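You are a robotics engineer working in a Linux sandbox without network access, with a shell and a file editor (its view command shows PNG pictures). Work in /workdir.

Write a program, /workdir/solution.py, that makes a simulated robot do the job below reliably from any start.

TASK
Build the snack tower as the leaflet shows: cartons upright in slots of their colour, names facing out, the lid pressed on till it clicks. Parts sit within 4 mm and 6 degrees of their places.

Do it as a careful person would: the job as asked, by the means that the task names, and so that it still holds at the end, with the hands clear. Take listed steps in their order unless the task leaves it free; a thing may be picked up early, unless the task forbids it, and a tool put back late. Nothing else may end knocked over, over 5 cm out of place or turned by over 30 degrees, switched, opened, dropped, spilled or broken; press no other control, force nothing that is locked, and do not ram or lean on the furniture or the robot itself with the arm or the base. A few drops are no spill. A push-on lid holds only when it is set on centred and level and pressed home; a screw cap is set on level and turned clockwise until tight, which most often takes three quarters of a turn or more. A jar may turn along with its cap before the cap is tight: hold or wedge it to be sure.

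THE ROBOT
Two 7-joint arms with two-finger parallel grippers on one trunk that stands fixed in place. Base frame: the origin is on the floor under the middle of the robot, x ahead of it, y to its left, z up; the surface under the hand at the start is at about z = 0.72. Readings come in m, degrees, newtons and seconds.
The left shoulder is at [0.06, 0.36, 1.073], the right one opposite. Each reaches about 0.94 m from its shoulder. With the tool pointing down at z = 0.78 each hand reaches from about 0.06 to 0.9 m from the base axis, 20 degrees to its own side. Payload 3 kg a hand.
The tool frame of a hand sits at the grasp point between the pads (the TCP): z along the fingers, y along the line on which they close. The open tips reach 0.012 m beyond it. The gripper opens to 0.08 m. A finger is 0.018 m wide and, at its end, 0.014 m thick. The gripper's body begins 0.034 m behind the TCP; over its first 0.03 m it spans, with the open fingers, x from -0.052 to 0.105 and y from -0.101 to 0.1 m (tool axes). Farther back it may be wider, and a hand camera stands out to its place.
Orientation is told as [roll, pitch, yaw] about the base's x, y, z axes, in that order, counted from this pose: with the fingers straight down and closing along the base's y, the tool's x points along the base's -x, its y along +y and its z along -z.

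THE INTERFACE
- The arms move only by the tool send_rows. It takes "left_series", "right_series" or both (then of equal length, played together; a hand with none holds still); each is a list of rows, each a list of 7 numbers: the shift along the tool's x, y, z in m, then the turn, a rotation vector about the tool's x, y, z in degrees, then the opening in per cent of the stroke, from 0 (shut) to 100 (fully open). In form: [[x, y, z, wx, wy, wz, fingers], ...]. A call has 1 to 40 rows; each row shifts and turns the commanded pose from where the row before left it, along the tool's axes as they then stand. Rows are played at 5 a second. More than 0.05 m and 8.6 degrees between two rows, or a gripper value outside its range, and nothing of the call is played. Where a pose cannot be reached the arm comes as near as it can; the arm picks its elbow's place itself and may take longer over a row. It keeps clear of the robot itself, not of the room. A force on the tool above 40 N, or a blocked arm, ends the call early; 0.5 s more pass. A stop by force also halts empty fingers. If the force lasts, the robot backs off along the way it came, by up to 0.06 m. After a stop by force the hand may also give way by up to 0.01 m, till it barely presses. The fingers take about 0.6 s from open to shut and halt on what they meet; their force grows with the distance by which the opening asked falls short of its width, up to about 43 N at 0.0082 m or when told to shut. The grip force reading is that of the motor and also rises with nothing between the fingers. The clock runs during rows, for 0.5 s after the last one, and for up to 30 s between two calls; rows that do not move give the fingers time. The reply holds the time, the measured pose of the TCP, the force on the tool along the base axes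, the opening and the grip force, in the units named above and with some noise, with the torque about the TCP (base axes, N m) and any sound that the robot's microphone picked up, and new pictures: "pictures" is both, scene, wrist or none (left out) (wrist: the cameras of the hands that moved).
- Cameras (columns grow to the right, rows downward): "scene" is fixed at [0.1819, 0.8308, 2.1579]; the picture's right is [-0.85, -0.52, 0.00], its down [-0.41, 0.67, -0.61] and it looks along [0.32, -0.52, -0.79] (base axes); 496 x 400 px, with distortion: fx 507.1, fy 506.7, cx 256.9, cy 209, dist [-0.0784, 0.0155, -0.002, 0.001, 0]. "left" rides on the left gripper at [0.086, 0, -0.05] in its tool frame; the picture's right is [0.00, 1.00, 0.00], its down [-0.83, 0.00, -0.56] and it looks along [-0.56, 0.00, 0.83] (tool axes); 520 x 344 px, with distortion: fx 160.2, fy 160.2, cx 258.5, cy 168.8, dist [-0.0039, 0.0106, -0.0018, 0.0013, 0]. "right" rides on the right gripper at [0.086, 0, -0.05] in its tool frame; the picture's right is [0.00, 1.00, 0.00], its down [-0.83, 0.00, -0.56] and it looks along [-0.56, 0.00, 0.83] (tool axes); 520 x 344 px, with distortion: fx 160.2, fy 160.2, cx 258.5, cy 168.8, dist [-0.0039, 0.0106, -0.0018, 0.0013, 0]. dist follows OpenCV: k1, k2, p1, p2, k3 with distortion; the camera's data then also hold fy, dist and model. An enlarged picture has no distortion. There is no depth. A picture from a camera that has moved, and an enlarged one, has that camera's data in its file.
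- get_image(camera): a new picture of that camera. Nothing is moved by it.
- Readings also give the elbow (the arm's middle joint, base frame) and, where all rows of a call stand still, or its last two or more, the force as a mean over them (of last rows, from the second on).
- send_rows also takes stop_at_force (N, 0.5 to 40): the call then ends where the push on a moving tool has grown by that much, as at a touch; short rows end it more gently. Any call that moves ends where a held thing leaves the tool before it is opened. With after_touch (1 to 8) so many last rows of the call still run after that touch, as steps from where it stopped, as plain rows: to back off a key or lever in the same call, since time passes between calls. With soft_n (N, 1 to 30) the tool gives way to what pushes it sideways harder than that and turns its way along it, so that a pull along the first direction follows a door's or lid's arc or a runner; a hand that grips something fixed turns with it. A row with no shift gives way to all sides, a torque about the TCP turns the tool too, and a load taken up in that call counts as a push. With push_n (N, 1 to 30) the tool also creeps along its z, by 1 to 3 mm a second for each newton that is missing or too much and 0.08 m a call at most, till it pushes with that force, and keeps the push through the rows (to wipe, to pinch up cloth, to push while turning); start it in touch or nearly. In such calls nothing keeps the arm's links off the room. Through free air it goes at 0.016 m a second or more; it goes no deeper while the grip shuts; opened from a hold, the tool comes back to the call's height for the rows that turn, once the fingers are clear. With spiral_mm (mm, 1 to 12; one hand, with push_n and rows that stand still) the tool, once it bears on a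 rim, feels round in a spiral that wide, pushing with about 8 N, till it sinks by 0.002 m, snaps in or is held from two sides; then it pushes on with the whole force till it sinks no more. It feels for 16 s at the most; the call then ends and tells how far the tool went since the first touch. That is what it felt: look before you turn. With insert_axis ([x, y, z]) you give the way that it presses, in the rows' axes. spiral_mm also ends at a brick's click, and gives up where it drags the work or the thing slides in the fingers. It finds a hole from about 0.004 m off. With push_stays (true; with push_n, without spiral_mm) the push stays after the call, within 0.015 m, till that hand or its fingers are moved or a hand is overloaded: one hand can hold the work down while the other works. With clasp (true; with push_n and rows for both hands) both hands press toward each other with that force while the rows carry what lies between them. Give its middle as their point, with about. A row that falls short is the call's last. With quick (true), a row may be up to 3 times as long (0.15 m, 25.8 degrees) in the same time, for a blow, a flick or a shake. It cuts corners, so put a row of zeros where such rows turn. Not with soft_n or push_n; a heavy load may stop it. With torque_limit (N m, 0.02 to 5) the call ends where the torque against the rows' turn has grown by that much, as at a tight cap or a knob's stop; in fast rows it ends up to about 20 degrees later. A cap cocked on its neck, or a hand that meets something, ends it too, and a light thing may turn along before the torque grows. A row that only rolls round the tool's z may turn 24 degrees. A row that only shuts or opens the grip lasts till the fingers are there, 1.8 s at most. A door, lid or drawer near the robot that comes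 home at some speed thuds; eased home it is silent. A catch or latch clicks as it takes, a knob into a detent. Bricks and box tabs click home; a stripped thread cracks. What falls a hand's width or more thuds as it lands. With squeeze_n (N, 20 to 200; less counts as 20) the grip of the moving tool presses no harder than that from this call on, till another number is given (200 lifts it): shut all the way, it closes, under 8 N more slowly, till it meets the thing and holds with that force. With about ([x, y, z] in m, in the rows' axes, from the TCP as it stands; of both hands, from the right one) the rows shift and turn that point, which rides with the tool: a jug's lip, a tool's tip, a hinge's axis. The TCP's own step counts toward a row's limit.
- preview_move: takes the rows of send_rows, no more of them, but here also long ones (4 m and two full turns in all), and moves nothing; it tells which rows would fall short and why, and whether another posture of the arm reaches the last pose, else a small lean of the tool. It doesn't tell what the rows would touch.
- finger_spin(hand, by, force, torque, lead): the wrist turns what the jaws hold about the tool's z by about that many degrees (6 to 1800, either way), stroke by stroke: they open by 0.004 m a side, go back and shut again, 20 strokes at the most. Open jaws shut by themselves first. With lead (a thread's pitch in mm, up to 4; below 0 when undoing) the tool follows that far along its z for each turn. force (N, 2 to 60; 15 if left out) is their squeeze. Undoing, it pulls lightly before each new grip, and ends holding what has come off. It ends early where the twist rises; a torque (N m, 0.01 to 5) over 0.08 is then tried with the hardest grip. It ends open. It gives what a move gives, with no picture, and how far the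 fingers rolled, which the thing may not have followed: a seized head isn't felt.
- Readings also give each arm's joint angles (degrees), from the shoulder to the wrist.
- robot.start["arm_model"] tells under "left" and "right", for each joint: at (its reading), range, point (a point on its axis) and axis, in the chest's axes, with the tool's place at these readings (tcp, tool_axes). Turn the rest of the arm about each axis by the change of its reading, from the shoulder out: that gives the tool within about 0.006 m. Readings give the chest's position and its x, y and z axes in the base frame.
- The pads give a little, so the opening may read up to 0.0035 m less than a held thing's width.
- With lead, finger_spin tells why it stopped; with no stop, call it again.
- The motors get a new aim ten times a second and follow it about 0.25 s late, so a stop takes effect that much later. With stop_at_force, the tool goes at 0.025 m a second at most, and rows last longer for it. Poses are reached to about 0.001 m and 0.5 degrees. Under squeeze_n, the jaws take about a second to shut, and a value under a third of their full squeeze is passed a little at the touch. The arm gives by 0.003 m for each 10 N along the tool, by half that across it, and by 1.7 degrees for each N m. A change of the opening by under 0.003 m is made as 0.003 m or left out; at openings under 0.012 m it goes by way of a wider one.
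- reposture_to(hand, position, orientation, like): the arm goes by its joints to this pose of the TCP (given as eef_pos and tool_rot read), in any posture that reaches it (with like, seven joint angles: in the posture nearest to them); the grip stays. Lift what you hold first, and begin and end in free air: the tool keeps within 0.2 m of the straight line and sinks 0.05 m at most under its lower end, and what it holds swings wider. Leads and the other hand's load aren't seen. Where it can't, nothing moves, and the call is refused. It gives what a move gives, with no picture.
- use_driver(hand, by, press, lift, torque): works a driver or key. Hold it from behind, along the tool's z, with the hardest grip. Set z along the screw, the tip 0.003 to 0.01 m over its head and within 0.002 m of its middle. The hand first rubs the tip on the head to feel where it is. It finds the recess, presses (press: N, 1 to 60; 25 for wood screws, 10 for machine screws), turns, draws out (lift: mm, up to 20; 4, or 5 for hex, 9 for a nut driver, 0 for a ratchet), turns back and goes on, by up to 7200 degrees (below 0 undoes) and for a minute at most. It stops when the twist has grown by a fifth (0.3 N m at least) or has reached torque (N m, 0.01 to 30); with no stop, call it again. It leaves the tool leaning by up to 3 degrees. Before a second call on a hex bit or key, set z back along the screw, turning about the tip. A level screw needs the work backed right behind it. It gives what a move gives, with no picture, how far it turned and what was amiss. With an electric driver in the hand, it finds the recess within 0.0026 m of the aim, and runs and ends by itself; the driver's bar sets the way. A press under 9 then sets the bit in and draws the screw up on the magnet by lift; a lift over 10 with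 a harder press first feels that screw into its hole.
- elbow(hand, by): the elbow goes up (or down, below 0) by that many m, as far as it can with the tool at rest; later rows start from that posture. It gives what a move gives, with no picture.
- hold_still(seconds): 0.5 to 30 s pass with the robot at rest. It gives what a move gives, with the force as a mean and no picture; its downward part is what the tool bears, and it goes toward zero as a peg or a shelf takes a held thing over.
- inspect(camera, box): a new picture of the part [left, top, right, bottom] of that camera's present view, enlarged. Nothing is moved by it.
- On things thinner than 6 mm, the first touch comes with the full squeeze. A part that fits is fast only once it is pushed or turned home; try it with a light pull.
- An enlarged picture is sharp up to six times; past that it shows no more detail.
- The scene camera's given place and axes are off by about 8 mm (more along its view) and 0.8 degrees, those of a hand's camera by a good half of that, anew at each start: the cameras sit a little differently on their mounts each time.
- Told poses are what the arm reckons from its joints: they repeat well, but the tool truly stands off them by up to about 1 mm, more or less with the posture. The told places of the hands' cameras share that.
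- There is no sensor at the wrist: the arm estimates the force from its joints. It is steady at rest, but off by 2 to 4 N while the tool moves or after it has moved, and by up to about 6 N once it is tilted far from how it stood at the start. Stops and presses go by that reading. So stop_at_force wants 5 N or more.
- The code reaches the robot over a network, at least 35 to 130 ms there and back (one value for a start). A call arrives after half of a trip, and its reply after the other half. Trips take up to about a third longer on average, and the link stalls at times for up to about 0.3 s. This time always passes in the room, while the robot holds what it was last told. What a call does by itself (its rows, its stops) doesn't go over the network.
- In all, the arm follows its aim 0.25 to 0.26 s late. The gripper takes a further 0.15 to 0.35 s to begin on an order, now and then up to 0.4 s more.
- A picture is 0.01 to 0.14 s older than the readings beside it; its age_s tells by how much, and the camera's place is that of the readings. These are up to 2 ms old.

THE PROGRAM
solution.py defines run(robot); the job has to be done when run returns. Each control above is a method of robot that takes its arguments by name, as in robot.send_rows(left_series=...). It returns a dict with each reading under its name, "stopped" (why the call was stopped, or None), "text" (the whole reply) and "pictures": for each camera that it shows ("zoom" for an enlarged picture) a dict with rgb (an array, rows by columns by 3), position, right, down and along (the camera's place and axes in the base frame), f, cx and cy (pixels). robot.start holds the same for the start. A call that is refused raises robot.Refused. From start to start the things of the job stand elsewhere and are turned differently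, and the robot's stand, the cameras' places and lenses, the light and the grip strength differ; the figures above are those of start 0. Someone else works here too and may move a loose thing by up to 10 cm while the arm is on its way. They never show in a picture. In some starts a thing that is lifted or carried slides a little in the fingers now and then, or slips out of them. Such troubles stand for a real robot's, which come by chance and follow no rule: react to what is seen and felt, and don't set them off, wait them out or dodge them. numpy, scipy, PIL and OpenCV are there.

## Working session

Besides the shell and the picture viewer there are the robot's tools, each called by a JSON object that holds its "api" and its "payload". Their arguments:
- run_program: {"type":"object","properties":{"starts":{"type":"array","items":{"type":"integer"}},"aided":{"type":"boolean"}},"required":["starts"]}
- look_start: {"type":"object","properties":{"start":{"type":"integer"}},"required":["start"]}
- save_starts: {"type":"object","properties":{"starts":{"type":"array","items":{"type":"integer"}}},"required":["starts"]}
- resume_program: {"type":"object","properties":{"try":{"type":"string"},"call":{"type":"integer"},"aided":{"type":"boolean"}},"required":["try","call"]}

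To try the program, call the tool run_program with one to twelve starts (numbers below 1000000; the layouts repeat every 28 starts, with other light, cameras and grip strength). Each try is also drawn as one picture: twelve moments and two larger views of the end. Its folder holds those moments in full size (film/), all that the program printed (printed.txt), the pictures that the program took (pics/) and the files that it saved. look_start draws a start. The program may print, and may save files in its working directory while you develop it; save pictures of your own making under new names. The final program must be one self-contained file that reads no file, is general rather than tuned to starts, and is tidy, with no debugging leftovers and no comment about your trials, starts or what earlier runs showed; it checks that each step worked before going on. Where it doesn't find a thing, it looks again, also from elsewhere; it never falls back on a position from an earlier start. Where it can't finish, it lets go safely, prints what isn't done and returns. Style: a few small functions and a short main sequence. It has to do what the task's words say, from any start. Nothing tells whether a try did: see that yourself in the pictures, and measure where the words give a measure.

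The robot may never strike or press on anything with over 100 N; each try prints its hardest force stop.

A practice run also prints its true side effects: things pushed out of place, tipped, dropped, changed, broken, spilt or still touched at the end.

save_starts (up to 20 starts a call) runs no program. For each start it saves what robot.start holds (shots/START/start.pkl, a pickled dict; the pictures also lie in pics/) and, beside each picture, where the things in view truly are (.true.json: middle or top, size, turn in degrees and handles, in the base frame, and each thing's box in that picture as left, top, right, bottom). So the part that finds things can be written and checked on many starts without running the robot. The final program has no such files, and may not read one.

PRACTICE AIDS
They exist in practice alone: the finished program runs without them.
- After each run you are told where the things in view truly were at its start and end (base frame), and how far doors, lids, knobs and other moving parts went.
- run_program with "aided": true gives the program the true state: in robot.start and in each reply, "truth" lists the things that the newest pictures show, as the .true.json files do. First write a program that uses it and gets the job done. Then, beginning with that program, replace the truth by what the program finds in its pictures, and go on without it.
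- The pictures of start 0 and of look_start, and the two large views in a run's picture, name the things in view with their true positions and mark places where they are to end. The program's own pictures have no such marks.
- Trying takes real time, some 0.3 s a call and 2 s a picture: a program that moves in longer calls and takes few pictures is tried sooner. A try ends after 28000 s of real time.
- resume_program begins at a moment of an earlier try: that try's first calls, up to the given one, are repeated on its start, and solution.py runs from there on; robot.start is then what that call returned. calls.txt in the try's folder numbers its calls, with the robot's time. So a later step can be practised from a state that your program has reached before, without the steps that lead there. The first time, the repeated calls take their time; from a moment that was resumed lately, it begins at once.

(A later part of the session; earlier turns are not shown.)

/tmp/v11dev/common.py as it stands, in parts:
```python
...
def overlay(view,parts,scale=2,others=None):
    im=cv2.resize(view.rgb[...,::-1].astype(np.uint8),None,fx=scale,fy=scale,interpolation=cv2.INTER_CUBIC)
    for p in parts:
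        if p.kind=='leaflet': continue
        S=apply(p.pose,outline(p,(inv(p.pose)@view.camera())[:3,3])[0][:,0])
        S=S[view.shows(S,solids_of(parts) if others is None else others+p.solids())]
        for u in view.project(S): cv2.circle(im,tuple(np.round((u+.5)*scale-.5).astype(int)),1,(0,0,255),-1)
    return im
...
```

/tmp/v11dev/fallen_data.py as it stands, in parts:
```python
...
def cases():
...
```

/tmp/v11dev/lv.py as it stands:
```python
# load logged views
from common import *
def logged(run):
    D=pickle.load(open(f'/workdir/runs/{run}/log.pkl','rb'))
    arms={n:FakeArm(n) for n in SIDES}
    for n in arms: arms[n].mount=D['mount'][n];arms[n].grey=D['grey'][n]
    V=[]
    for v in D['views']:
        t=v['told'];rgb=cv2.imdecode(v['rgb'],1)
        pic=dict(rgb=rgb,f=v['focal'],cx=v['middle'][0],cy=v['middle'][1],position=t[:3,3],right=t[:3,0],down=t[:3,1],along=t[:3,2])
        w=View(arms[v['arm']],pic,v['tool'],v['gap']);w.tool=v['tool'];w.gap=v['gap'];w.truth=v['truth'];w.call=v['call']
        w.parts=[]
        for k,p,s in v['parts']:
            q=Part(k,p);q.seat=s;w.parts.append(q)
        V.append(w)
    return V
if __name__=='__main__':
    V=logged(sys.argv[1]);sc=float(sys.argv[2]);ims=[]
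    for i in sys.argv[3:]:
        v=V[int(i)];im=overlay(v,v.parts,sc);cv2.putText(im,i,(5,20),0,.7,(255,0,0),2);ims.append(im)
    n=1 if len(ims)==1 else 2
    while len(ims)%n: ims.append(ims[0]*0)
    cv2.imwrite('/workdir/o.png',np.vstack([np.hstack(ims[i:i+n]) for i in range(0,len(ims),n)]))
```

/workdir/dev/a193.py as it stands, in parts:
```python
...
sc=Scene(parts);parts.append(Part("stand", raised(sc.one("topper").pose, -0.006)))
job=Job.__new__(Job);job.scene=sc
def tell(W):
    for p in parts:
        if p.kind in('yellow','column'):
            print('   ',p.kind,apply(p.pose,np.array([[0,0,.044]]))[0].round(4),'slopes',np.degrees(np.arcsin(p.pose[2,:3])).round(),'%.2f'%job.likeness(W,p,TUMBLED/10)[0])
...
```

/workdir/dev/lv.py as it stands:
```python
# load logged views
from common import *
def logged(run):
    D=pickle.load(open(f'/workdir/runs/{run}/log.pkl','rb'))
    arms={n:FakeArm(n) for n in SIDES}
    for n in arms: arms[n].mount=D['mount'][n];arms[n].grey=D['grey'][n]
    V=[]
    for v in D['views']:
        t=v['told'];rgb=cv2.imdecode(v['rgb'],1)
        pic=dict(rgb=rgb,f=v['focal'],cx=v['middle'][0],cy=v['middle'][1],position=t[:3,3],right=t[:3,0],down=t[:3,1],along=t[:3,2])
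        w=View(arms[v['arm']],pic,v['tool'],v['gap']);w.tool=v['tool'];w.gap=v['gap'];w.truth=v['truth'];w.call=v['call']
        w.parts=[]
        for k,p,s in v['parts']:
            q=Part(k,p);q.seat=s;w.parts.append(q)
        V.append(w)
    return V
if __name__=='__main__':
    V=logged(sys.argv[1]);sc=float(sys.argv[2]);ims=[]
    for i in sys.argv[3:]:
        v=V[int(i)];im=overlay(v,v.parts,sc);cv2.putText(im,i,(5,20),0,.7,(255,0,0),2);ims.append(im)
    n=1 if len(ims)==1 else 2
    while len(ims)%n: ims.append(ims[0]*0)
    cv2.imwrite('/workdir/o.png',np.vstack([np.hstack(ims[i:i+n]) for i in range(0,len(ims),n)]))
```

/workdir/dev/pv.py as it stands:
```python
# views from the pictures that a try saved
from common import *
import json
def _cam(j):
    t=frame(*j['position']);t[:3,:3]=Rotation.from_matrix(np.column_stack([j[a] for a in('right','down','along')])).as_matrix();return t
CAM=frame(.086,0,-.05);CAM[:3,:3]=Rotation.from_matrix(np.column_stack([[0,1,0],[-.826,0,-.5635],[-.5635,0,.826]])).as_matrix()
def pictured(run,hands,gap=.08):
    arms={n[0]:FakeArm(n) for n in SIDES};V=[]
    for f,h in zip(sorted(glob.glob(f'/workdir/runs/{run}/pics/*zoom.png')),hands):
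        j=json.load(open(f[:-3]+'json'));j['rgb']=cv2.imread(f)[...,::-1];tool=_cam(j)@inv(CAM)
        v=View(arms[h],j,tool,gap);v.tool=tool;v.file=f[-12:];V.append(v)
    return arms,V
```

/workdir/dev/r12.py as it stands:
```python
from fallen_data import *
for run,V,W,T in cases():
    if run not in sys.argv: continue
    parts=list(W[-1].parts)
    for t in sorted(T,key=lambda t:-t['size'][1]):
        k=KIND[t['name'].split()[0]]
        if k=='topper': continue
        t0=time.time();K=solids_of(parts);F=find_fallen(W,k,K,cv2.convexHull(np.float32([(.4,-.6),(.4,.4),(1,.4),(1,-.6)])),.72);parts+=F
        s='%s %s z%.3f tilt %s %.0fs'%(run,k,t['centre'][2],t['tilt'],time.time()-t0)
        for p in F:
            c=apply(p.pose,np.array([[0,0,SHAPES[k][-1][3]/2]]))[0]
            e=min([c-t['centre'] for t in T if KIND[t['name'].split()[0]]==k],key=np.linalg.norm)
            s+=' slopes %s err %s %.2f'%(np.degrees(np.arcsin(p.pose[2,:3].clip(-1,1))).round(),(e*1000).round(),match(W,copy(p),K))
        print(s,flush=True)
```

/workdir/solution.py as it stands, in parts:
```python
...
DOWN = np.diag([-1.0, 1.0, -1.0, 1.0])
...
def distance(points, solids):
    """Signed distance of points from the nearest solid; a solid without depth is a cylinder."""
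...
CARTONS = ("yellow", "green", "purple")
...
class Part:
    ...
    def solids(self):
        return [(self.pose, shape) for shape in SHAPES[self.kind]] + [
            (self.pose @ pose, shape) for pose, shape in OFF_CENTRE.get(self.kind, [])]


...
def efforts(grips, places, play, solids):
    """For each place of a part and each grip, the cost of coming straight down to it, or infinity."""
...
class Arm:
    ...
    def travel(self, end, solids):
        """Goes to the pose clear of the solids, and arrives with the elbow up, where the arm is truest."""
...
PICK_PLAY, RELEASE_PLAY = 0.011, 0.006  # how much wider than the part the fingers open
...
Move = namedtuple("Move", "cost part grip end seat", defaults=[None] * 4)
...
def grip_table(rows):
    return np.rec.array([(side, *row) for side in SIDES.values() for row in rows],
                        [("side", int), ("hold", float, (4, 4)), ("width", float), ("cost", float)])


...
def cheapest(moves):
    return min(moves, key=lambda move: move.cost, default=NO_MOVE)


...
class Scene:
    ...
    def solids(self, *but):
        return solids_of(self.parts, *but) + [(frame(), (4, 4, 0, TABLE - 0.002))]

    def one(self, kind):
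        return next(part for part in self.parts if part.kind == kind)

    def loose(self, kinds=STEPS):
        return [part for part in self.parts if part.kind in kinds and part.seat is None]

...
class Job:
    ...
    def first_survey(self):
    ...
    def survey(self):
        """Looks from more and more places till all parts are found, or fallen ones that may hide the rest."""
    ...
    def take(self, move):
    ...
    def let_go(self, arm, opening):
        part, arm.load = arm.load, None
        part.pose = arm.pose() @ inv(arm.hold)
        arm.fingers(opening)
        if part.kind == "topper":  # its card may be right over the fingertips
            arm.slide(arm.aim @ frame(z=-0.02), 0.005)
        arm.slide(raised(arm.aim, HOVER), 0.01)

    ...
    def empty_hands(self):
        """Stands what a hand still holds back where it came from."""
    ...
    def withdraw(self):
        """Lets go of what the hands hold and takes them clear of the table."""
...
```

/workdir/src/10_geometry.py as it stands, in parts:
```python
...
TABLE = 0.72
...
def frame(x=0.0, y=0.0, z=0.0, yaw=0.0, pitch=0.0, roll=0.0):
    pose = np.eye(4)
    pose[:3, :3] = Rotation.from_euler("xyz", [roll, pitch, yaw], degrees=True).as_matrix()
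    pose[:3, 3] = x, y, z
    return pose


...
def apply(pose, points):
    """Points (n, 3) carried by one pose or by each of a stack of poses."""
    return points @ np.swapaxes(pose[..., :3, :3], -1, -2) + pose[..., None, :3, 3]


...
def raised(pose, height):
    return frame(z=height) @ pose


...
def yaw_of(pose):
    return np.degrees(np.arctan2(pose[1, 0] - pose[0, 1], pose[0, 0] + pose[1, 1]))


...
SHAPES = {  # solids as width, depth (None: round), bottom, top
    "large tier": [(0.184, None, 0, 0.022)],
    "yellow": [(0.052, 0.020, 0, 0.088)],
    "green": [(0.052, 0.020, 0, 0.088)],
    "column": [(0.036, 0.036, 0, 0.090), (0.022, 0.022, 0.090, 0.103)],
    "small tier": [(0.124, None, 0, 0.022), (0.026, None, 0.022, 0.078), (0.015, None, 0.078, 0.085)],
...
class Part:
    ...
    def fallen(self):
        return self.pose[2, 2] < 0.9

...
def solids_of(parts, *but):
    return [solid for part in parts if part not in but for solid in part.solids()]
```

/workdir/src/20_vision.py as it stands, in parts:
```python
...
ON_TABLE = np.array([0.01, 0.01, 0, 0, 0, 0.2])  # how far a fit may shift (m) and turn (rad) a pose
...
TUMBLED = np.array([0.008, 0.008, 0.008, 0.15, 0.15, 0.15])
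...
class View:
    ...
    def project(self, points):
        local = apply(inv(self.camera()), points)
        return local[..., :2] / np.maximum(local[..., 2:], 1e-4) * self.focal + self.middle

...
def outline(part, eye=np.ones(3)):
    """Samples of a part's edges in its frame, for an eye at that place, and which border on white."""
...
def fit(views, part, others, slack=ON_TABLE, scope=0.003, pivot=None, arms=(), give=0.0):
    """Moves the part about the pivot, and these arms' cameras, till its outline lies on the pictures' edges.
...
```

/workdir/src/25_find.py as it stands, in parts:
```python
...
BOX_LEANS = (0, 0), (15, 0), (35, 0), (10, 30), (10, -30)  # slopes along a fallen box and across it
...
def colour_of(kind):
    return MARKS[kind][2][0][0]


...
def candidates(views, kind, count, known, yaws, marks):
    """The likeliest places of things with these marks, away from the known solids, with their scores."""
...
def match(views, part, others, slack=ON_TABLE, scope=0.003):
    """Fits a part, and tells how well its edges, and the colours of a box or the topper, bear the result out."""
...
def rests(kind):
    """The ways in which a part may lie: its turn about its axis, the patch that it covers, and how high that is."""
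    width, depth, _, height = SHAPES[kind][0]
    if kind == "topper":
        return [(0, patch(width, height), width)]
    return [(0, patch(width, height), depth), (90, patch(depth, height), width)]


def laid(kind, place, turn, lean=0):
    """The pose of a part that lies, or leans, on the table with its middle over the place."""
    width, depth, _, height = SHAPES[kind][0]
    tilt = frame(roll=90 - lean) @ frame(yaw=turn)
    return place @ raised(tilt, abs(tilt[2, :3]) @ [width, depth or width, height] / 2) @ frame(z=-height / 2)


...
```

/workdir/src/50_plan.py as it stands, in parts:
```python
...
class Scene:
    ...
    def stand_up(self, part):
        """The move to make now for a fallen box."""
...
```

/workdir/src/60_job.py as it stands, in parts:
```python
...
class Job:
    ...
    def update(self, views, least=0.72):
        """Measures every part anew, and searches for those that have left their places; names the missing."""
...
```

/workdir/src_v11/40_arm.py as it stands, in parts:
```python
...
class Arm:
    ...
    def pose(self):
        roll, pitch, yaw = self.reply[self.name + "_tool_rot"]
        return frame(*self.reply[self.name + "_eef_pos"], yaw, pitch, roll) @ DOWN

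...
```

```bash
cd /workdir/dev && cat > r13.py <<'E'
from fallen_data import *
G=cv2.convexHull(np.float32([(.4,-.6),(.4,.4),(1,.4),(1,-.6)]))
for run,V,W,T in cases():
    if run!=sys.argv[1]: continue
    kind=sys.argv[2];known=solids_of(W[-1].parts);R=[]
    t=[t for t in T if KIND[t['name'].split()[0]]==kind][0];print(t)
    for turn, covered, top in rests(kind):
        marks = [(colour, 0.8 * top, covered) for colour in (colour_of(kind), "white", "vivid")]
        spots = [(spot.pose,score) for spot, score in candidates(W, kind, 6, known, range(0, 180, 10), marks) if score > 0.05]
        print([(((s[:2,3]-t['centre'][:2])*1000).round().tolist(),round(yaw_of(s)),round(c,2)) for s,c in spots[:3]])
        for (spot,_), (lean, roll), yaw in product(spots[:3], BOX_LEANS, (-10, 0, 10, 170, 180, 190)):
            part = Part(kind, laid(kind, spot @ frame(yaw=yaw), turn + roll, lean))
            slack = TUMBLED if lean else ON_TABLE
            f=fit(W, part, known, slack, 0.01, raised(spot, top))
            if f>.45:
                c=apply(part.pose,np.array([[0,0,SHAPES[kind][-1][3]/2]]))[0]
                R.append((match(W,part,known,slack),f,turn,lean,roll,yaw,part))
    R.sort(key=lambda r:-np.nan_to_num(r[0]))
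    for r in R[:14]:
        p=r[-1];c=apply(p.pose,np.array([[0,0,SHAPES[kind][-1][3]/2]]))[0]
        print('%.2f %.2f'%r[:2],r[2:6],np.degrees(np.arcsin(p.pose[2,:3].clip(-1,1))).round(),((c-t['centre'])*1000).round(),'low %.0f'%((apply(p.pose, outline(p)[0])[..., 2].min()-TABLE)*1000))
    ims=[]
    for v in W:
        u=v.project(np.array([t['centre']]))[0];im=cv2.copyMakeBorder(overlay(v,[R[0][-1]],2,known),400,400,400,400,0)
        x,y=np.clip(u*2+400,150,np.array(im.shape[1::-1])-150).astype(int);ims.append(im[y-125:y+125,x-125:x+125])
    cv2.imwrite(f'/workdir/o_{kind}.png',np.vstack([np.hstack(ims[:4]),np.hstack(ims[4:])]))
E
export OMP_NUM_THREADS=1; (python3 r13.py 022_start0 green > r13a.txt 2>&1 &); python3 r13.py 021_start29 purple; sleep 15; cat r13a.txt; python3 -c "
import cv2,numpy as np
cv2.imwrite('/workdir/o.png',np.vstack([cv2.imread('/workdir/o_green.png'),cv2.imread('/workdir/o_purple.png')]))"
```

```text
{'name': 'purple sweet carton', 'centre': [0.8, -0.316, 0.728], 'size': [0.038, 0.016, 0.07], 'yaw': 50.0, 'tilt': 90, 'foot_top_z': [0.72, 0.736]}
[([1.0, -2.0], 50, np.float64(0.19)), ([163.0, -206.0], 30, np.float64(0.12)), ([16.0, -17.0], 50, np.float64(0.12))]
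[([-398.0, -326.0], 90, np.float64(0.13)), ([10.0, -104.0], 90, np.float64(0.12)), ([-74.0, -101.0], 90, np.float64(0.11))]
0.93 0.88 (0, 10, -30, 0) [-18.  71.  -4.] [-0. -0.  1.] low -6
0.90 0.79 (0, 15, 0, 190) [ 0. 82.  8.] [-2. -1. -3.] low -7
0.84 0.92 (0, 15, 0, -10) [-0. 89. -1.] [0. 0. 2.] low 2
0.82 0.83 (0, 10, 30, 170) [23. 62. 14.] [2. 2. 6.] low -8
0.74 0.96 (0, 0, 0, 0) [ 0. 90.  0.] [-1. -2.  0.] low 1
0.67 0.93 (0, 0, 0, -10) [ 0. 90.  0.] [-2. -2.  0.] low 1
0.61 0.97 (0, 0, 0, 10) [ 0. 90.  0.] [-2. -3.  0.] low 1
0.56 0.88 (0, 10, 30, 190) [25. 64.  8.] [2. 2. 3.] low -8
0.55 0.96 (0, 0, 0, 190) [ 0. 90.  0.] [-2. -3.  0.] low 1
0.49 0.95 (0, 0, 0, 170) [ 0. 90.  0.] [-2. -3.  0.] low 1
0.48 1.00 (0, 0, 0, 180) [ 0. 90.  0.] [-2. -3.  0.] low 1
0.41 0.89 (0, 15, 0, 180) [-1. 89.  1.] [-2. -3.  2.] low 2
0.34 0.91 (0, 10, 30, 180) [22. 67.  7.] [1. 2. 0.] low -9
0.33 0.83 (0, 15, 0, 170) [-4. 74. 15.] [1. 1. 3.] low -6
{'name': 'green cracker carton', 'centre': [0.65, 0.144, 0.753], 'size': [0.052, 0.02, 0.088], 'yaw': -97.0, 'tilt': 53, 'foot_top_z': [0.719, 0.788]}
[([7.0, -135.0], 70, np.float64(0.19)), ([4.0, 3.0], 60, np.float64(0.19)), ([28.0, -144.0], 70, np.float64(0.17))]
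[([-8.0, 21.0], 50, np.float64(0.22)), ([13.0, 6.0], 60, np.float64(0.17)), ([-26.0, 36.0], 170, np.float64(0.13))]
0.75 0.72 (0, 35, 0, 190) [ 1. 53. 37.] [ 1. 10. -2.] low -3
0.74 0.76 (0, 10, 30, 180) [17. 63. 21.] [ -1.   8. -16.] low -14
0.72 0.72 (0, 15, 0, 180) [15. 64. 21.] [ -2.   2. -15.] low -12
0.72 0.71 (0, 15, 0, 190) [15. 64. 21.] [ -2.   2. -15.] low -12
0.71 0.65 (0, 35, 0, 10) [ 4. 44. 46.] [ -4.   1. -32.] low -39
0.71 0.71 (90, 35, 0, 190) [51. 15. 35.] [11. 10. 12.] low -1
0.69 0.68 (0, 15, 0, 10) [ 3. 74. 15.] [ -6.   1. -27.] low -16
0.69 0.68 (90, 10, 30, -10) [ 64. -23.  11.] [-7. 16.  1.] low 0
0.68 0.66 (90, 10, 30, 10) [ 54. -32.  15.] [ -7.  30. -13.] low -15
0.68 0.64 (90, 10, -30, 10) [44. 46. -2.] [-18.  22.   8.] low 15
0.67 0.65 (90, 15, 0, 170) [64. 18. 18.] [-3. 19.  4.] low -2
0.65 0.65 (0, 10, 30, 170) [47. 39. 16.] [ 1.  8. -9.] low -12
0.65 0.63 (90, 15, 0, -10) [ 66. -10.  22.] [ -4.  20. -11.] low -19
0.64 0.56 (90, 15, 0, 180) [69.  3. 21.] [-5. 22. -3.] low -10
```

View /workdir/o.png

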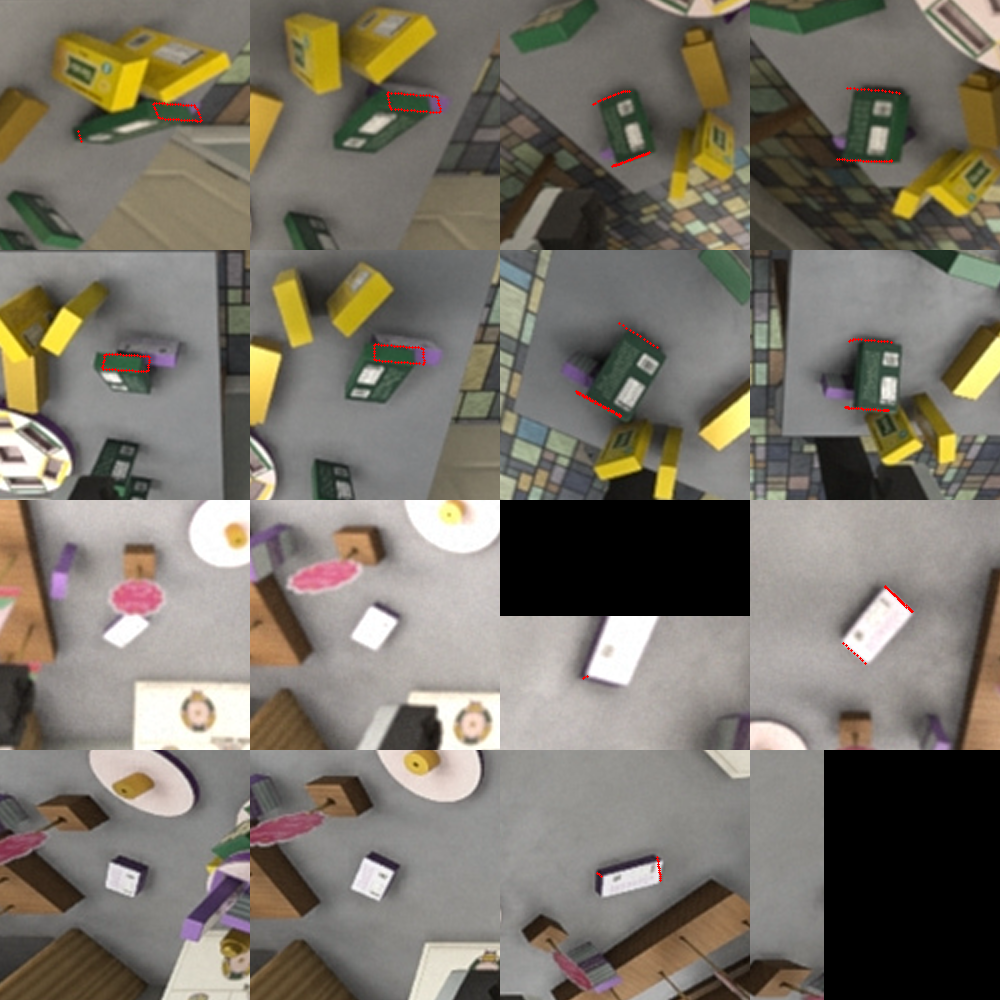

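```bash
cd /workdir && cp src_v11/20_vision.py src/20_vision.py && cd dev && export OMP_NUM_THREADS=1
(python3 -u r12.py 022_start0 022_start3 022_start10 > r12a.txt 2>&1 &) ; timeout 570 python3 -u r12.py 022_start12 025_start32 021_start29 > r12b.txt 2>&1; sleep 30; cat r12a.txt r12b.txt
```

```text
022_start0 column z0.738 tilt 90 50s slopes [ 0. 90.  0.] err [-1. -1. -0.] 0.88
022_start0 green z0.753 tilt 53 40s slopes [ 2. 52. 38.] err [ 0. -1. -1.] 0.88
022_start0 purple z0.739 tilt 90 40s slopes [90.  0.  0.] err [-1. -1.  0.] 0.91
022_start3 column z0.738 tilt 90 53s slopes [ 0. 90.  0.] err [-0.  0. -0.] 0.92
022_start3 green z0.730 tilt 90 44s slopes [ 0. 90.  0.] err [ 0. -0.  0.] 0.95
022_start3 yellow z0.730 tilt 90 42s slopes [ 0. 90.  0.] err [ 0. -0.  0.] 0.94
022_start3 purple z0.739 tilt 90 39s slopes [ 0. 90.  0.] err [-0. -0.  0.] 0.96
022_start3 purple z0.728 tilt 90 49s slopes [90.  0.  0.] err [ 0. -0. -0.] 0.91
022_start10 yellow z0.730 tilt 90 40s slopes [ 0. 90.  0.] err [ 1. -0.  0.] 0.94
022_start12 column z0.760 tilt 90 65s slopes [ 0. 90. -0.] err [-10.   9.  -0.] 0.83
022_start12 yellow z0.739 tilt 90 51s slopes [90.  0.  0.] err [ 614. -311.    7.] 0.89
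022_start12 green z0.739 tilt 81 49s slopes [ 7. 78. 10.] err [ 1.  1. -0.] 0.93
022_start12 purple z0.728 tilt 90 40s slopes [ 0. 90.  0.] err [-1.  1.  0.] 0.96
022_start12 purple z0.728 tilt 90 44s slopes [ 0. 90.  0.] err [-1.  2.  0.] 0.92
022_start12 purple z0.728 tilt 90 61s slopes [ 0. 90.  0.] err [-12. -17.   0.] 0.74
025_start32 yellow z0.746 tilt 90 47s slopes [90.  0.  0.] err [-0.  0.  0.] 0.85
021_start29 purple z0.728 tilt 90 36s slopes [ 0. 90.  0.] err [0. 0. 0.] 0.93
```

```bash
cd /workdir/dev && export OMP_NUM_THREADS=1 && cat > g193.py <<'E'
exec(open('a193.py').read().split("if __name__")[0])
for a,b in eval(sys.argv[1]):
    t=time.time();print(a,b,job.update(V[a:b],float(sys.argv[2])),'%.0fs'%(time.time()-t));tell(V[a:b])
    for p in sc.fallen():
        p.read=True;t=time.time();m=sc.stand_up(p);print('  move',p.pose[:3,3].round(3),'%.1f'%m.cost,m.part and (m.part.kind,m.grip.width,m.end[:3,3].round(3)),'%.0fs'%(time.time()-t),flush=True)
E
(python3 -u g193.py "[(69,77)]" .65 > g193b.txt 2>&1 &); timeout 570 python3 -u g193.py "[(16,24),(30,38)]" .72; cat g193b.txt; cat mkdrop.py; cat ../runs/062_start193/printed.txt
```

```text
[]
0.8101778878630939
16 24 [] 110s
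    yellow [0.4304 0.2568 0.764 ] slopes [ 0.  0. 90.] 0.90
    column [4.776e-01 5.000e-04 7.640e-01] slopes [ 0.  0. 90.] 0.81
    yellow [0.6338 0.1583 0.7402] slopes [-27.  63.   0.] 0.83
    yellow [0.7233 0.2281 0.73  ] slopes [ 0. 90.  0.] 0.79
  move [0.609 0.122 0.74 ] 5.4 ('green', np.float64(0.052), array([ 0.54, -0.03,  0.72])) 6s
  move [0.707 0.187 0.73 ] 1.8 ('yellow', np.float64(0.052), array([0.72 , 0.195, 0.72 ])) 1s
30 38 ['yellow'] 72s
    yellow [0.4306 0.2571 0.764 ] slopes [ 0.  0. 90.] 0.90
    column [4.775e-01 6.000e-04 7.640e-01] slopes [ 0.  0. 90.] 0.80
    yellow [0.6338 0.1585 0.7402] slopes [-27.  63.   0.] 0.82
  move [0.609 0.122 0.74 ] 5.4 ('green', np.float64(0.02), array([ 0.54, -0.03,  0.72])) 6s
[]
0.8101778878630939
69 77 [] 114s
    yellow [0.4302 0.2568 0.764 ] slopes [ 0.  0. 90.] 0.89
    column [4.776e-01 2.000e-04 7.640e-01] slopes [ 0.  0. 90.] 0.83
    yellow [0.6337 0.1582 0.7404] slopes [-27.  63.   0.] 0.81
    yellow [0.7214 0.2089 0.73  ] slopes [-7. 83. -1.] 0.75
  move [0.609 0.122 0.74 ] 5.4 ('green', np.float64(0.052), array([ 0.54, -0.03,  0.72])) 6s
  move [0.678 0.217 0.731] 11.0 ('yellow', np.float64(0.052), array([0.698, 0.232, 0.73 ])) 1s
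# builds a practice program: resumes before the topper's step, drops the topper again and again
import sys,pickle,re,subprocess,numpy as np
drops=sys.argv[1];S={}
for run in sys.argv[2:]:
    D=pickle.load(open(f'/workdir/runs/{run}/log.pkl','rb'))
    l=[l for l in open(f'/workdir/runs/{run}/log.txt') if ' take topper' in l][0].split();call=int(l[-1])
    v=[v for v in D['views'] if v['call']>call][0];print(run,call)
    S[float(l[0])]=dict(parts=[(k,p.tolist(),s) for k,p,s in v['parts']],mount={k:m.tolist() for k,m in D['mount'].items()},grey={k:np.array(g).tolist() for k,g in D['grey'].items()},
      first=[(k,p.tolist()) for k,p,s in [w for w in D['views'] if w['parts']][0]['parts']])
subprocess.run('/workdir/mk.sh')
open('/workdir/solution.py','a').write(f'''
_SS={S!r}
def _run(robot):
    _S=_SS[min(_SS,key=lambda t:abs(t-robot.start['clock']))]
    robot.start=dict(robot.start);robot.start["pictures"]={{n:robot.get_image(camera=n)["pictures"][n] for n in SIDES}}
    job=_T['job']=Job(robot)
    for a in job.arms.values(): a.mount=np.array(_S['mount'][a.name]);a.grey=np.array(_S['grey'][a.name])
    job.scene=Scene([Part(k,np.array(p)) for k,p in _S['first']]);job.scene.parts=[]
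    for k,p,s in _S['parts']:
        q=Part(k,np.array(p));q.seat=s;q.read=True;job.scene.parts.append(q)
    home=job.scene.one('topper').pose
    for x,y,z,yaw,pitch,roll in {drops}:
        top=job.scene.one('topper');top.seat=None;job.moves=0
        end=frame(x,y,z)@home@frame(yaw=yaw,pitch=pitch,roll=roll)
        arm=job.take(best_move(top,alike('topper',end),job.scene.solids(top)));_log('DROP',x,y,z)
        arm.travel(arm.way_back and min(alike('topper',end),key=lambda e:strain(arm.side,e@arm.hold))@arm.hold,job.solids(top))
        arm.load=None;arm.fingers(0.02)
        try:
            job.survey();t=[t for t in robot.truth or [] if 'topper' in t['name']];p=job.scene.one('topper')
            print('lies',[(t['centre'],t['yaw'],t.get('tilt')) for t in t],_p(p.pose),_err(p))
            job.build()
        except (Stuck,Surprise) as e: print('Stopped:',e);break
        print(' ->',[(t['centre'],t['yaw'],t.get('tilt')) for t in robot.truth or [] if 'topper' in t['name']],'moves',job.moves)
    job.withdraw()
''')
Looking again: stopped in row 5 (left hand): the held thing left the tool; the commanded pose is now the measured one
Looking again: stopped in row 22 (left hand): the held thing left the tool; the commanded pose is now the measured one
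Looking again: the hand met something on its way to the yellow
Looking again: the hand met something on its way to the yellow
Looking again: the hand met something on its way to the yellow
Looking again: the hand met something on its way to the yellow
Looking again: the hand met something on its way to the yellow
Looking again: the hand met something on its way to the yellow
Looking again: the green is not where it was
Looking again: the green is not where it was
Looking again: the purple is not where it was
Looking again: the purple is not where it was
Looking again: the hand met something on its way to the yellow
Looking again: the yellow did not follow
Looking again: the hand met something on its way to the yellow
Stopped: too much went wrong
Not in place: yellow, green, column, small tier, purple, lid, topper
```

```bash
cd /workdir && cat dev/trace.py mk.sh
```

```text
# ======== development logger
import pickle, time, traceback
_F=open('log.txt','w');_V=[];_T={};_R=[None]
_KIND={'large':'large tier','yellow':'yellow','green':'green','gold':'column','small':'small tier','purple':'purple','round':'lid','pink':'topper'}
def _log(*a): print('%6.1f'%_R[0].clock,*a,file=_F,flush=True)
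def _p(P):
    t=np.degrees(np.arccos(np.clip(abs(P[2,2]),0,1)))
    return '(%.4f %.4f %.4f y%.1f t%.1f)'%(*P[:3,3],yaw_of(P),t)
def _d(a,b):
    s=inv(a)@b;return '[%.1f %.1f %.1f | %.1f %.1f %.1f]'%(*(s[:3,3]*1000),*Rotation.from_matrix(s[:3,:3]).as_rotvec(degrees=True))
class _Robot:
    def __init__(s,r): s.r=r;s.Refused=r.Refused;s.start=r.start;s.clock=0;s.truth=None;s.n=0;s.seen=[];s.pos={n:np.zeros(3) for n in SIDES}
    def __getattr__(s,k):
        def call(**kw):
            r=getattr(s.r,k)(**kw);s.clock=r.get('clock',s.clock);s.n+=1
            s.pos={n:r.get(n+'_eef_pos',s.pos[n]) for n in SIDES}
            if r.get('truth'):
                s.truth=r['truth'];job=_T.get('job')
                for t in s.truth:
                    if t['name'].split()[0] not in _KIND: continue
                    c=np.array(t['centre']);old=[o for n,o in s.seen if n==t['name']]
                    if not old or min(np.linalg.norm(c-o) for o in old)>.004:
                        s.seen.append((t['name'],c))
                        if s.n>18 and c[2]<.79 and min(np.linalg.norm(np.array(r.get(n+'_eef_pos',s.pos[n]))-c) for n in SIDES)>.1 and (c[2]<.765 or t.get('tilt')):
                            _log('MOVED call',s.n,t['name'],t['centre'],t['yaw'],'tilt',t.get('tilt'))
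            if k=='elbow': _log('    elbow',kw['hand'],r[kw['hand']+'_elbow'],r[kw['hand']+'_joint angles'])
            if k=='reposture_to': _log('REPOSTURE',kw['hand'],r['stopped'])
            if k=='send_rows':
                n='left' if 'left_series' in kw else 'right'
                if r[n+'_joint angles'][3]<34: _log('    STRETCHED',n,r[n+'_joint angles'])
                if r['stopped'] or r.get('heard') or abs(np.array(r[n+'_ft_force'])).max()>6: _log('    !call',s.n,n,'stopped:',r['stopped'],'heard:',r.get('heard'),'F',r[n+'_ft_force'],r[n+'_eef_pos'],'gap',r[n+'_finger_gap'])
            return r
        return call
_look=Arm.look
def _look2(self,*a,**k):
    v=_look(self,*a,**k);v.n=len(_V)
    _V.append(dict(arm=self.name,rgb=v.rgb.astype(np.uint8),told=v.told,focal=v.focal,middle=v.middle,tool=self.pose(),gap=self.gap(),mount=self.mount,truth=_R[0].truth,call=_R[0].n,
        parts=[(p.kind,p.pose,p.seat) for p in _T['job'].scene.parts] if _T['job'].scene else []))
    _log('  view',v.n,'call',_R[0].n,self.name,_p(self.pose()@DOWN),'gap',self.gap(),'elb %.0f'%(1000*np.linalg.norm(posture(self.side,self.pose())[1]-self.reply[self.name+'_elbow'])),'aimerr',_d(self.aim,self.pose()));return v
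Arm.look=_look2
def _err(part):
    tr=''
    if _R[0].truth and part.kind in ORDER:
        c=apply(part.pose,np.array([[0,-.009*(part.kind=='large tier'),(SHAPES[part.kind][-1][3] if part.kind!='topper' else .109)/2]]))[0]
        T=[t for t in _R[0].truth if _KIND.get(t['name'].split()[0])==part.kind]
        if T: t=min(T,key=lambda t:np.linalg.norm(t['centre']-c));tr='ERR %s yaw %.0f tilt %s/%.0f'%(((c-t['centre'])*1000).round(1),wrap(yaw_of(part.pose)-t['yaw']),t.get('tilt'),np.degrees(np.arccos(min(1,part.pose[2,2]))))
    return tr
_fit=fit
def fit(views,part,others,*a,**k):
    before=part.pose;r=_fit(views,part,others,*a,**k);who=[f.name for f in traceback.extract_stack(limit=5)[:-1] if f.name not in('match','likeness','<listcomp>')][-1]
    if who in('find_fallen','<genexpr>') or who=='check_around' and not r<.4 or len(views)>3 and r>.65 and who in('find','confirm','update'): return r
    _log('    fit',who,part.kind,'%.2f'%r,_d(before,part.pose),_err(part));return r
_col=coloured
def coloured(views,points,colour,solids):
    r=_col(views,points,colour,solids)
    if r<.6 and len(points)==28 and len(views)<4: _log('    colour',colour,'%.2f'%r,len(views))
    return r
_ff=find_fallen
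def find_fallen(views,kind,*a):
    r=_ff(views,kind,*a);_log('FALLEN',kind,*[_p(p.pose)+_err(p) for p in r]);return r
_ct=contrasts
def contrasts(views,part,*a):
    r=_ct(views,part,*a)
    if len(views)==1: _log('    contrasts',part.kind,r.round(2))
    return r
def _wrap(name):
    f=getattr(Job,name)
    def g(self,*a,**k):
        _T['job']=self;m=[x for x in a if isinstance(x,Move) and x.part]
        _log(name,*(['%s cost %.1f side %d tilt %.0f w%.0f'%(m[0].part.kind,m[0].cost,m[0].grip.side,np.degrees(np.arccos(min(1,-m[0].grip.hold[2,2]))),m[0].grip.width*1000),_p(m[0].part.pose),'->',m[0].seat,_p(m[0].end)] if m and name in('take','slide_tier','drag') else []),'call',_R[0].n)
        try: return f(self,*a,**k)
        except (Surprise,Stuck) as e:
            if not getattr(e,'told',0): e.told=1;_log('RAISED',type(e).__name__,e)
            raise
    setattr(Job,name,g)
for _n in 'first_survey survey take drag slide_tier put_in put_down study stand_up press empty_hands withdraw'.split(): _wrap(_n)
_ml=Job.measure_load
def _ml2(self,arm,*a,**k):
    h=arm.hold;v=_ml(self,arm,*a,**k);part=arm.load;P=arm.pose()@inv(arm.hold)
    _log('    hold change',_d(inv(h),inv(arm.hold)),_err(Part(part.kind,P)));return v
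Job.measure_load=_ml2
_run=run
def run(robot):
    _R[0]=_Robot(robot);t=time.time()
    try: _run(_R[0])
    except Exception: _log(traceback.format_exc());print(traceback.format_exc()[-600:])
    print('real %.0fs cpu %.0fs views %d'%(time.time()-t,time.process_time(),len(_V)))
    for v in _V: v['rgb']=cv2.imencode('.jpg',v['rgb'],[1,97,cv2.IMWRITE_JPEG_SAMPLING_FACTOR,cv2.IMWRITE_JPEG_SAMPLING_FACTOR_444])[1]
    pickle.dump(dict(views=_V,grey={a.name:a.grey for a in _T['job'].arms.values()},mount={a.name:a.mount for a in _T['job'].arms.values()}),open('log.pkl','wb'))
#!/bin/bash
cd /workdir; cat src/[1-6]*.py > solution.py; [ "$1" = final ] || cat dev/trace.py >> solution.py; python3 -m py_compile solution.py && wc -l solution.py
```

```bash
cd /workdir && cat > dev/mkprop.py <<'E'
# builds a practice program that lays a carton on the large tier's rim and lets the job recover it
import subprocess,sys
subprocess.run('/workdir/mk.sh')
open('/workdir/solution.py','a').write('''
def _run(robot):
    job=_T['job']=Job(robot);job.first_survey();sc=job.scene
    rng=np.random.default_rng(int(robot.start['left_eef_pos'][0]*1e4));tier=sc.one('large tier')
    for kind in rng.permutation(CARTONS)[:%s]:
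        kind=str(kind);w,d,_,h=SHAPES[kind][0];ends=[]
        for a in range(0,360,10):
            for flip in(90,-90):
                for turn in(0,180):
                    e=laid(kind,tier.pose@frame(yaw=a)@frame(y=-(.092+w/2-.009),yaw=flip+rng.normal(0,5)),turn)
                    if 45<a<315 and distance(apply(e,outline(Part(kind,e))[0][:,0]),solids_of(sc.parts,tier)).min()>.012 and e[0,3]<.8: ends.append(raised(e,.034))
        ways=grip_table([(frame(z=h-.012,yaw=t,pitch=p)@DOWN,w,0) for t in(90,270) for p in(-55,-45,45,55)]);best=[]
        for p in sc.loose([kind]):
            c=efforts(ways,[p.pose],PICK_PLAY,sc.solids(p))+efforts(ways,ends,PICK_PLAY,sc.solids(p))+rng.random((len(ends),1))*6
            e,k=np.unravel_index(c.argmin(),c.shape);best.append(Move(c.min(),p,ways[k],ends[e]))
        m=cheapest(best)
        if m.cost>45: print('no staging',kind);continue
        try:
            arm=job.take(m);arm.travel(m.end@arm.hold,job.solids(m.part));job.let_go(arm,w+.012)
        except Surprise as e: print('staging:',e)
        n=job.moves
        for attempt in range(5):
            try:
                job.empty_hands();job.survey()
                if not attempt:
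                    robot.get_image(camera='scene');print(kind,'lies',[(t['centre'],t.get('tilt')) for t in robot.truth if kind in t['name'] and t['centre'][2]<.75],[np.degrees(np.arcsin(p.pose[2,:3].clip(-1,1))).round() for p in sc.fallen()])
                job.stand_up();print('  stood up, moves',job.moves-n);break
            except Surprise as e: print('  again:',e)
            except Stuck as e: print('  stuck:',e);job.withdraw();return
    job.withdraw()
'''%sys.argv[1])
E
python3 dev/mkprop.py 2
```

```text
1674 solution.py
```

{"api": "run_program", "payload": {"starts": [193,2,7,11], "aided": true}}

```text
start 193: the program ran to its end; ended at 430 s after 152 calls; force stops 0; side effects: none; picture: runs/065_start193/film.png
truly, at the start (base frame, m): large round tier middle [0.675, 0.038, 0.731], turned -86.0 degrees; yellow wafer carton middle [0.725, 0.273, 0.764], turned -12.0 degrees; green cracker carton middle [0.511, 0.193, 0.764], turned 73.0 degrees; yellow wafer carton middle [0.676, 0.19, 0.764], turned -31.0 degrees; green cracker carton middle [0.51, 0.273, 0.764], turned -167.0 degrees; yellow wafer carton middle [0.429, 0.256, 0.764], turned -80.0 degrees; green cracker carton middle [0.596, 0.204, 0.764], turned 115.0 degrees; gold square column middle [0.477, 0.0, 0.771], turned 20.0 degrees; small round tier middle [0.664, -0.286, 0.762], turned -4.0 degrees; purple sweet carton middle [0.522, 0.12, 0.755], turned -26.0 degrees; purple sweet carton middle [0.497, 0.064, 0.755], turned -73.0 degrees; purple sweet carton middle [0.549, -0.319, 0.755], turned -34.0 degrees; purple sweet carton middle [0.466, -0.275, 0.755], turned -152.0 degrees; pink thank-you topper middle [0.576, -0.245, 0.78], turned -90.0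 degrees; round lid with gold knob middle [0.524, -0.135, 0.738], turned -84.0 degrees; banknote on a skewer middle [0.552, -0.4, 0.849], turned -90.0 degrees
truly, at the end (base frame, m): large round tier middle [0.675, 0.038, 0.731], turned -86.0 degrees; yellow wafer carton middle [0.725, 0.273, 0.764], turned -12.0 degrees; green cracker carton middle [0.511, 0.193, 0.764], turned 73.0 degrees; yellow wafer carton middle [0.676, 0.19, 0.764], turned -31.0 degrees; green cracker carton middle [0.51, 0.273, 0.764], turned -167.0 degrees; yellow wafer carton middle [0.429, 0.256, 0.764], turned -80.0 degrees; green cracker carton middle [0.596, 0.204, 0.764], turned 115.0 degrees; gold square column middle [0.477, 0.0, 0.771], turned 20.0 degrees; small round tier middle [0.664, -0.286, 0.762], turned -4.0 degrees; purple sweet carton middle [0.522, 0.12, 0.755], turned -26.0 degrees; purple sweet carton middle [0.497, 0.064, 0.755], turned -73.0 degrees; purple sweet carton middle [0.549, -0.319, 0.755], turned -34.0 degrees; purple sweet carton middle [0.659, -0.15, 0.755], turned 60.0 degrees; pink thank-you topper middle [0.576, -0.245, 0.78], turned -90.0 degrees; round lid with gold knob middle [0.524, -0.135, 0.738], turned -84.0 degrees; banknote on a skewer middle [0.492, -0.445, 0.849], turned -90.0 degrees
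staging: the green is not where it was
yellow lies [] []
  stood up, moves 0
purple lies [([0.618, -0.046, 0.738], 90)] [array([-39.,  51.,   0.])]
  again: the purple lies otherwise now
  stood up, moves 2
real 471s cpu 166s views 49

start 2: the program ran to its end; ended at 1229 s after 706 calls; force stops 0; side effects: none; picture: runs/065_start2/film.png
truly, at the start (base frame, m): large round tier middle [0.746, 0.08, 0.731], turned -90.0 degrees; yellow wafer carton middle [0.691, 0.209, 0.764], turned -2.0 degrees; green cracker carton middle [0.53, 0.341, 0.764], turned 26.0 degrees; yellow wafer carton middle [0.607, 0.223, 0.764], turned -1.0 degrees; green cracker carton middle [0.572, 0.167, 0.764], turned 21.0 degrees; yellow wafer carton middle [0.784, 0.317, 0.764], turned 124.0 degrees; green cracker carton middle [0.627, 0.307, 0.764], turned -132.0 degrees; gold square column middle [0.828, 0.235, 0.771], turned -19.0 degrees; small round tier middle [0.77, -0.149, 0.762], turned -10.0 degrees; purple sweet carton middle [0.553, 0.022, 0.755], turned 14.0 degrees; purple sweet carton middle [0.789, -0.051, 0.755], turned 172.0 degrees; purple sweet carton middle [0.509, 0.1, 0.755], turned -175.0 degrees; purple sweet carton middle [0.611, -0.276, 0.755], turned -110.0 degrees; pink thank-you topper middle [0.626, -0.195, 0.78], turned -90.0 degrees; round lid with gold knob middle [0.597, -0.077, 0.738], turned -90.0 degrees; banknote on a skewer middle [0.602, -0.35, 0.849], turned -90.0 degrees
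truly, at the end (base frame, m): large round tier middle [0.746, 0.08, 0.731], turned -90.0 degrees; yellow wafer carton middle [0.677, -0.006, 0.741], turned 44.0 degrees; green cracker carton middle [0.53, 0.341, 0.764], turned 26.0 degrees; yellow wafer carton middle [0.607, 0.223, 0.764], turned -1.0 degrees; green cracker carton middle [0.572, 0.167, 0.764], turned 21.0 degrees; yellow wafer carton middle [0.784, 0.317, 0.764], turned 124.0 degrees; green cracker carton middle [0.627, 0.307, 0.764], turned -132.0 degrees; gold square column middle [0.828, 0.235, 0.771], turned -19.0 degrees; small round tier middle [0.77, -0.149, 0.762], turned -10.0 degrees; purple sweet carton middle [0.525, 0.044, 0.755], turned 90.0 degrees; purple sweet carton middle [0.789, -0.051, 0.755], turned 172.0 degrees; purple sweet carton middle [0.509, 0.1, 0.755], turned -175.0 degrees; purple sweet carton middle [0.611, -0.276, 0.755], turned -110.0 degrees; pink thank-you topper middle [0.626, -0.195, 0.78], turned -90.0 degrees; round lid with gold knob middle [0.705, 0.27, 0.738], turned 29.0 degrees; banknote on a skewer middle [0.542, -0.395, 0.849], turned -90.0 degrees
yellow lies [([0.677, -0.006, 0.741], 90)] [array([25., 65.,  0.])]
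  again: stopped in row 4 (left hand): the held thing left the tool; the commanded pose is now the measured one
  again: stopped in row 4 (right hand): the held thing left the tool; the commanded pose is now the measured one
  stuck: no way to move the next part
real 1168s cpu 276s views 186

start 7: the program ran to its end; ended at 1797 s after 928 calls; force stops 0; side effects: none; picture: runs/065_start7/film.png
truly, at the start (base frame, m): large round tier middle [0.696, -0.07, 0.731], turned -90.0 degrees; yellow wafer carton middle [0.654, 0.176, 0.764], turned 108.0 degrees; green cracker carton middle [0.606, 0.17, 0.764], turned -89.0 degrees; yellow wafer carton middle [0.517, 0.083, 0.764], turned -135.0 degrees; green cracker carton middle [0.605, 0.061, 0.764], turned 164.0 degrees; yellow wafer carton middle [0.759, 0.167, 0.764], turned -33.0 degrees; green cracker carton middle [0.743, 0.067, 0.764], turned 30.0 degrees; gold square column middle [0.514, -0.001, 0.771], turned -21.0 degrees; small round tier middle [0.76, -0.4, 0.762], turned 95.0 degrees; purple sweet carton middle [0.466, -0.104, 0.755], turned -10.0 degrees; purple sweet carton middle [0.549, -0.095, 0.755], turned -7.0 degrees; purple sweet carton middle [0.475, -0.162, 0.755], turned 105.0 degrees; purple sweet carton middle [0.479, -0.359, 0.755], turned -90.0 degrees; pink thank-you topper middle [0.576, -0.345, 0.78], turned -90.0 degrees; round lid with gold knob middle [0.574, -0.226, 0.738], turned -91.0 degrees; banknote on a skewer middle [0.552, -0.5, 0.849], turned -90.0 degrees
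truly, at the end (base frame, m): large round tier middle [0.698, -0.069, 0.731], turned -89.0 degrees; yellow wafer carton middle [0.654, 0.176, 0.764], turned 108.0 degrees; green cracker carton middle [0.764, -0.27, 0.764], turned 120.0 degrees; yellow wafer carton middle [0.634, -0.158, 0.741], turned -127.0 degrees; green cracker carton middle [0.605, 0.061, 0.764], turned 164.0 degrees; yellow wafer carton middle [0.759, 0.167, 0.764], turned -33.0 degrees; green cracker carton middle [0.743, 0.067, 0.764], turned 30.0 degrees; gold square column middle [0.514, -0.001, 0.771], turned -21.0 degrees; small round tier middle [0.76, -0.4, 0.762], turned 95.0 degrees; purple sweet carton middle [0.466, -0.104, 0.755], turned -10.0 degrees; purple sweet carton middle [0.584, 0.15, 0.755], turned -30.0 degrees; purple sweet carton middle [0.475, -0.162, 0.755], turned 105.0 degrees; purple sweet carton middle [0.479, -0.359, 0.755], turned -90.0 degrees; pink thank-you topper middle [0.576, -0.345, 0.78], turned -90.0 degrees; round lid with gold knob middle [0.466, -0.269, 0.738], turned -95.0 degrees; banknote on a skewer middle [0.492, -0.545, 0.849], turned -90.0 degrees
green lies [([0.628, -0.158, 0.741], 90)] [array([28., 62.,  0.])]
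  again: the green lies otherwise now
  again: the purple is not where it was
  again: the green is not where it was
  stood up, moves 9
yellow lies [([0.634, -0.158, 0.741], 90)] [array([-27.,  63.,  -0.])]
  again: the green is not where it was
  again: stopped in row 4 (right hand): the held thing left the tool; the commanded pose is now the measured one
  again: stopped in row 4 (right hand): the held thing left the tool; the commanded pose is now the measured one
  stuck: no way to move the next part
real 1665s cpu 402s views 263

start 11: the program ran to its end; ended at 433 s after 153 calls; force stops 0; side effects: none; picture: runs/065_start11/film.png
truly, at the start (base frame, m): large round tier middle [0.746, 0.03, 0.731], turned -90.0 degrees; yellow wafer carton middle [0.753, -0.155, 0.764], turned 77.0 degrees; green cracker carton middle [0.586, 0.187, 0.764], turned 48.0 degrees; yellow wafer carton middle [0.533, -0.036, 0.764], turned 156.0 degrees; green cracker carton middle [0.787, 0.171, 0.764], turned 100.0 degrees; yellow wafer carton middle [0.702, 0.172, 0.764], turned 123.0 degrees; green cracker carton middle [0.659, 0.273, 0.764], turned -109.0 degrees; gold square column middle [0.8, 0.281, 0.771], turned -95.0 degrees; small round tier middle [0.736, -0.265, 0.762], turned -176.0 degrees; purple sweet carton middle [0.568, -0.277, 0.755], turned -53.0 degrees; purple sweet carton middle [0.547, 0.025, 0.755], turned 126.0 degrees; purple sweet carton middle [0.604, -0.038, 0.755], turned 81.0 degrees; purple sweet carton middle [0.577, 0.083, 0.755], turned 168.0 degrees; pink thank-you topper middle [0.626, -0.245, 0.78], turned -90.0 degrees; round lid with gold knob middle [0.649, -0.128, 0.738], turned -89.0 degrees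; banknote on a skewer middle [0.602, -0.4, 0.849], turned -90.0 degrees
truly, at the end (base frame, m): large round tier middle [0.746, 0.03, 0.731], turned -90.0 degrees; yellow wafer carton middle [0.629, 0.15, 0.764], turned 0.0 degrees; green cracker carton middle [0.586, 0.187, 0.764], turned 48.0 degrees; yellow wafer carton middle [0.533, -0.036, 0.764], turned 156.0 degrees; green cracker carton middle [0.787, 0.171, 0.764], turned 100.0 degrees; yellow wafer carton middle [0.702, 0.172, 0.764], turned 123.0 degrees; green cracker carton middle [0.719, 0.286, 0.764], turned 0.0 degrees; gold square column middle [0.8, 0.281, 0.771], turned -95.0 degrees; small round tier middle [0.736, -0.265, 0.762], turned -176.0 degrees; purple sweet carton middle [0.568, -0.277, 0.755], turned -53.0 degrees; purple sweet carton middle [0.547, 0.025, 0.755], turned 126.0 degrees; purple sweet carton middle [0.604, -0.038, 0.755], turned 81.0 degrees; purple sweet carton middle [0.577, 0.083, 0.755], turned 168.0 degrees; pink thank-you topper middle [0.626, -0.245, 0.78], turned -90.0 degrees; round lid with gold knob middle [0.649, -0.128, 0.738], turned -89.0 degrees; banknote on a skewer middle [0.542, -0.445, 0.849], turned -90.0 degrees
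staging: the purple is not where it was
yellow lies [] []
  stood up, moves 0
green lies [([0.759, -0.084, 0.741], 90)] [array([28., 62.,  0.])]
  again: the green lies otherwise now
  stood up, moves 4
real 464s cpu 145s views 52
```

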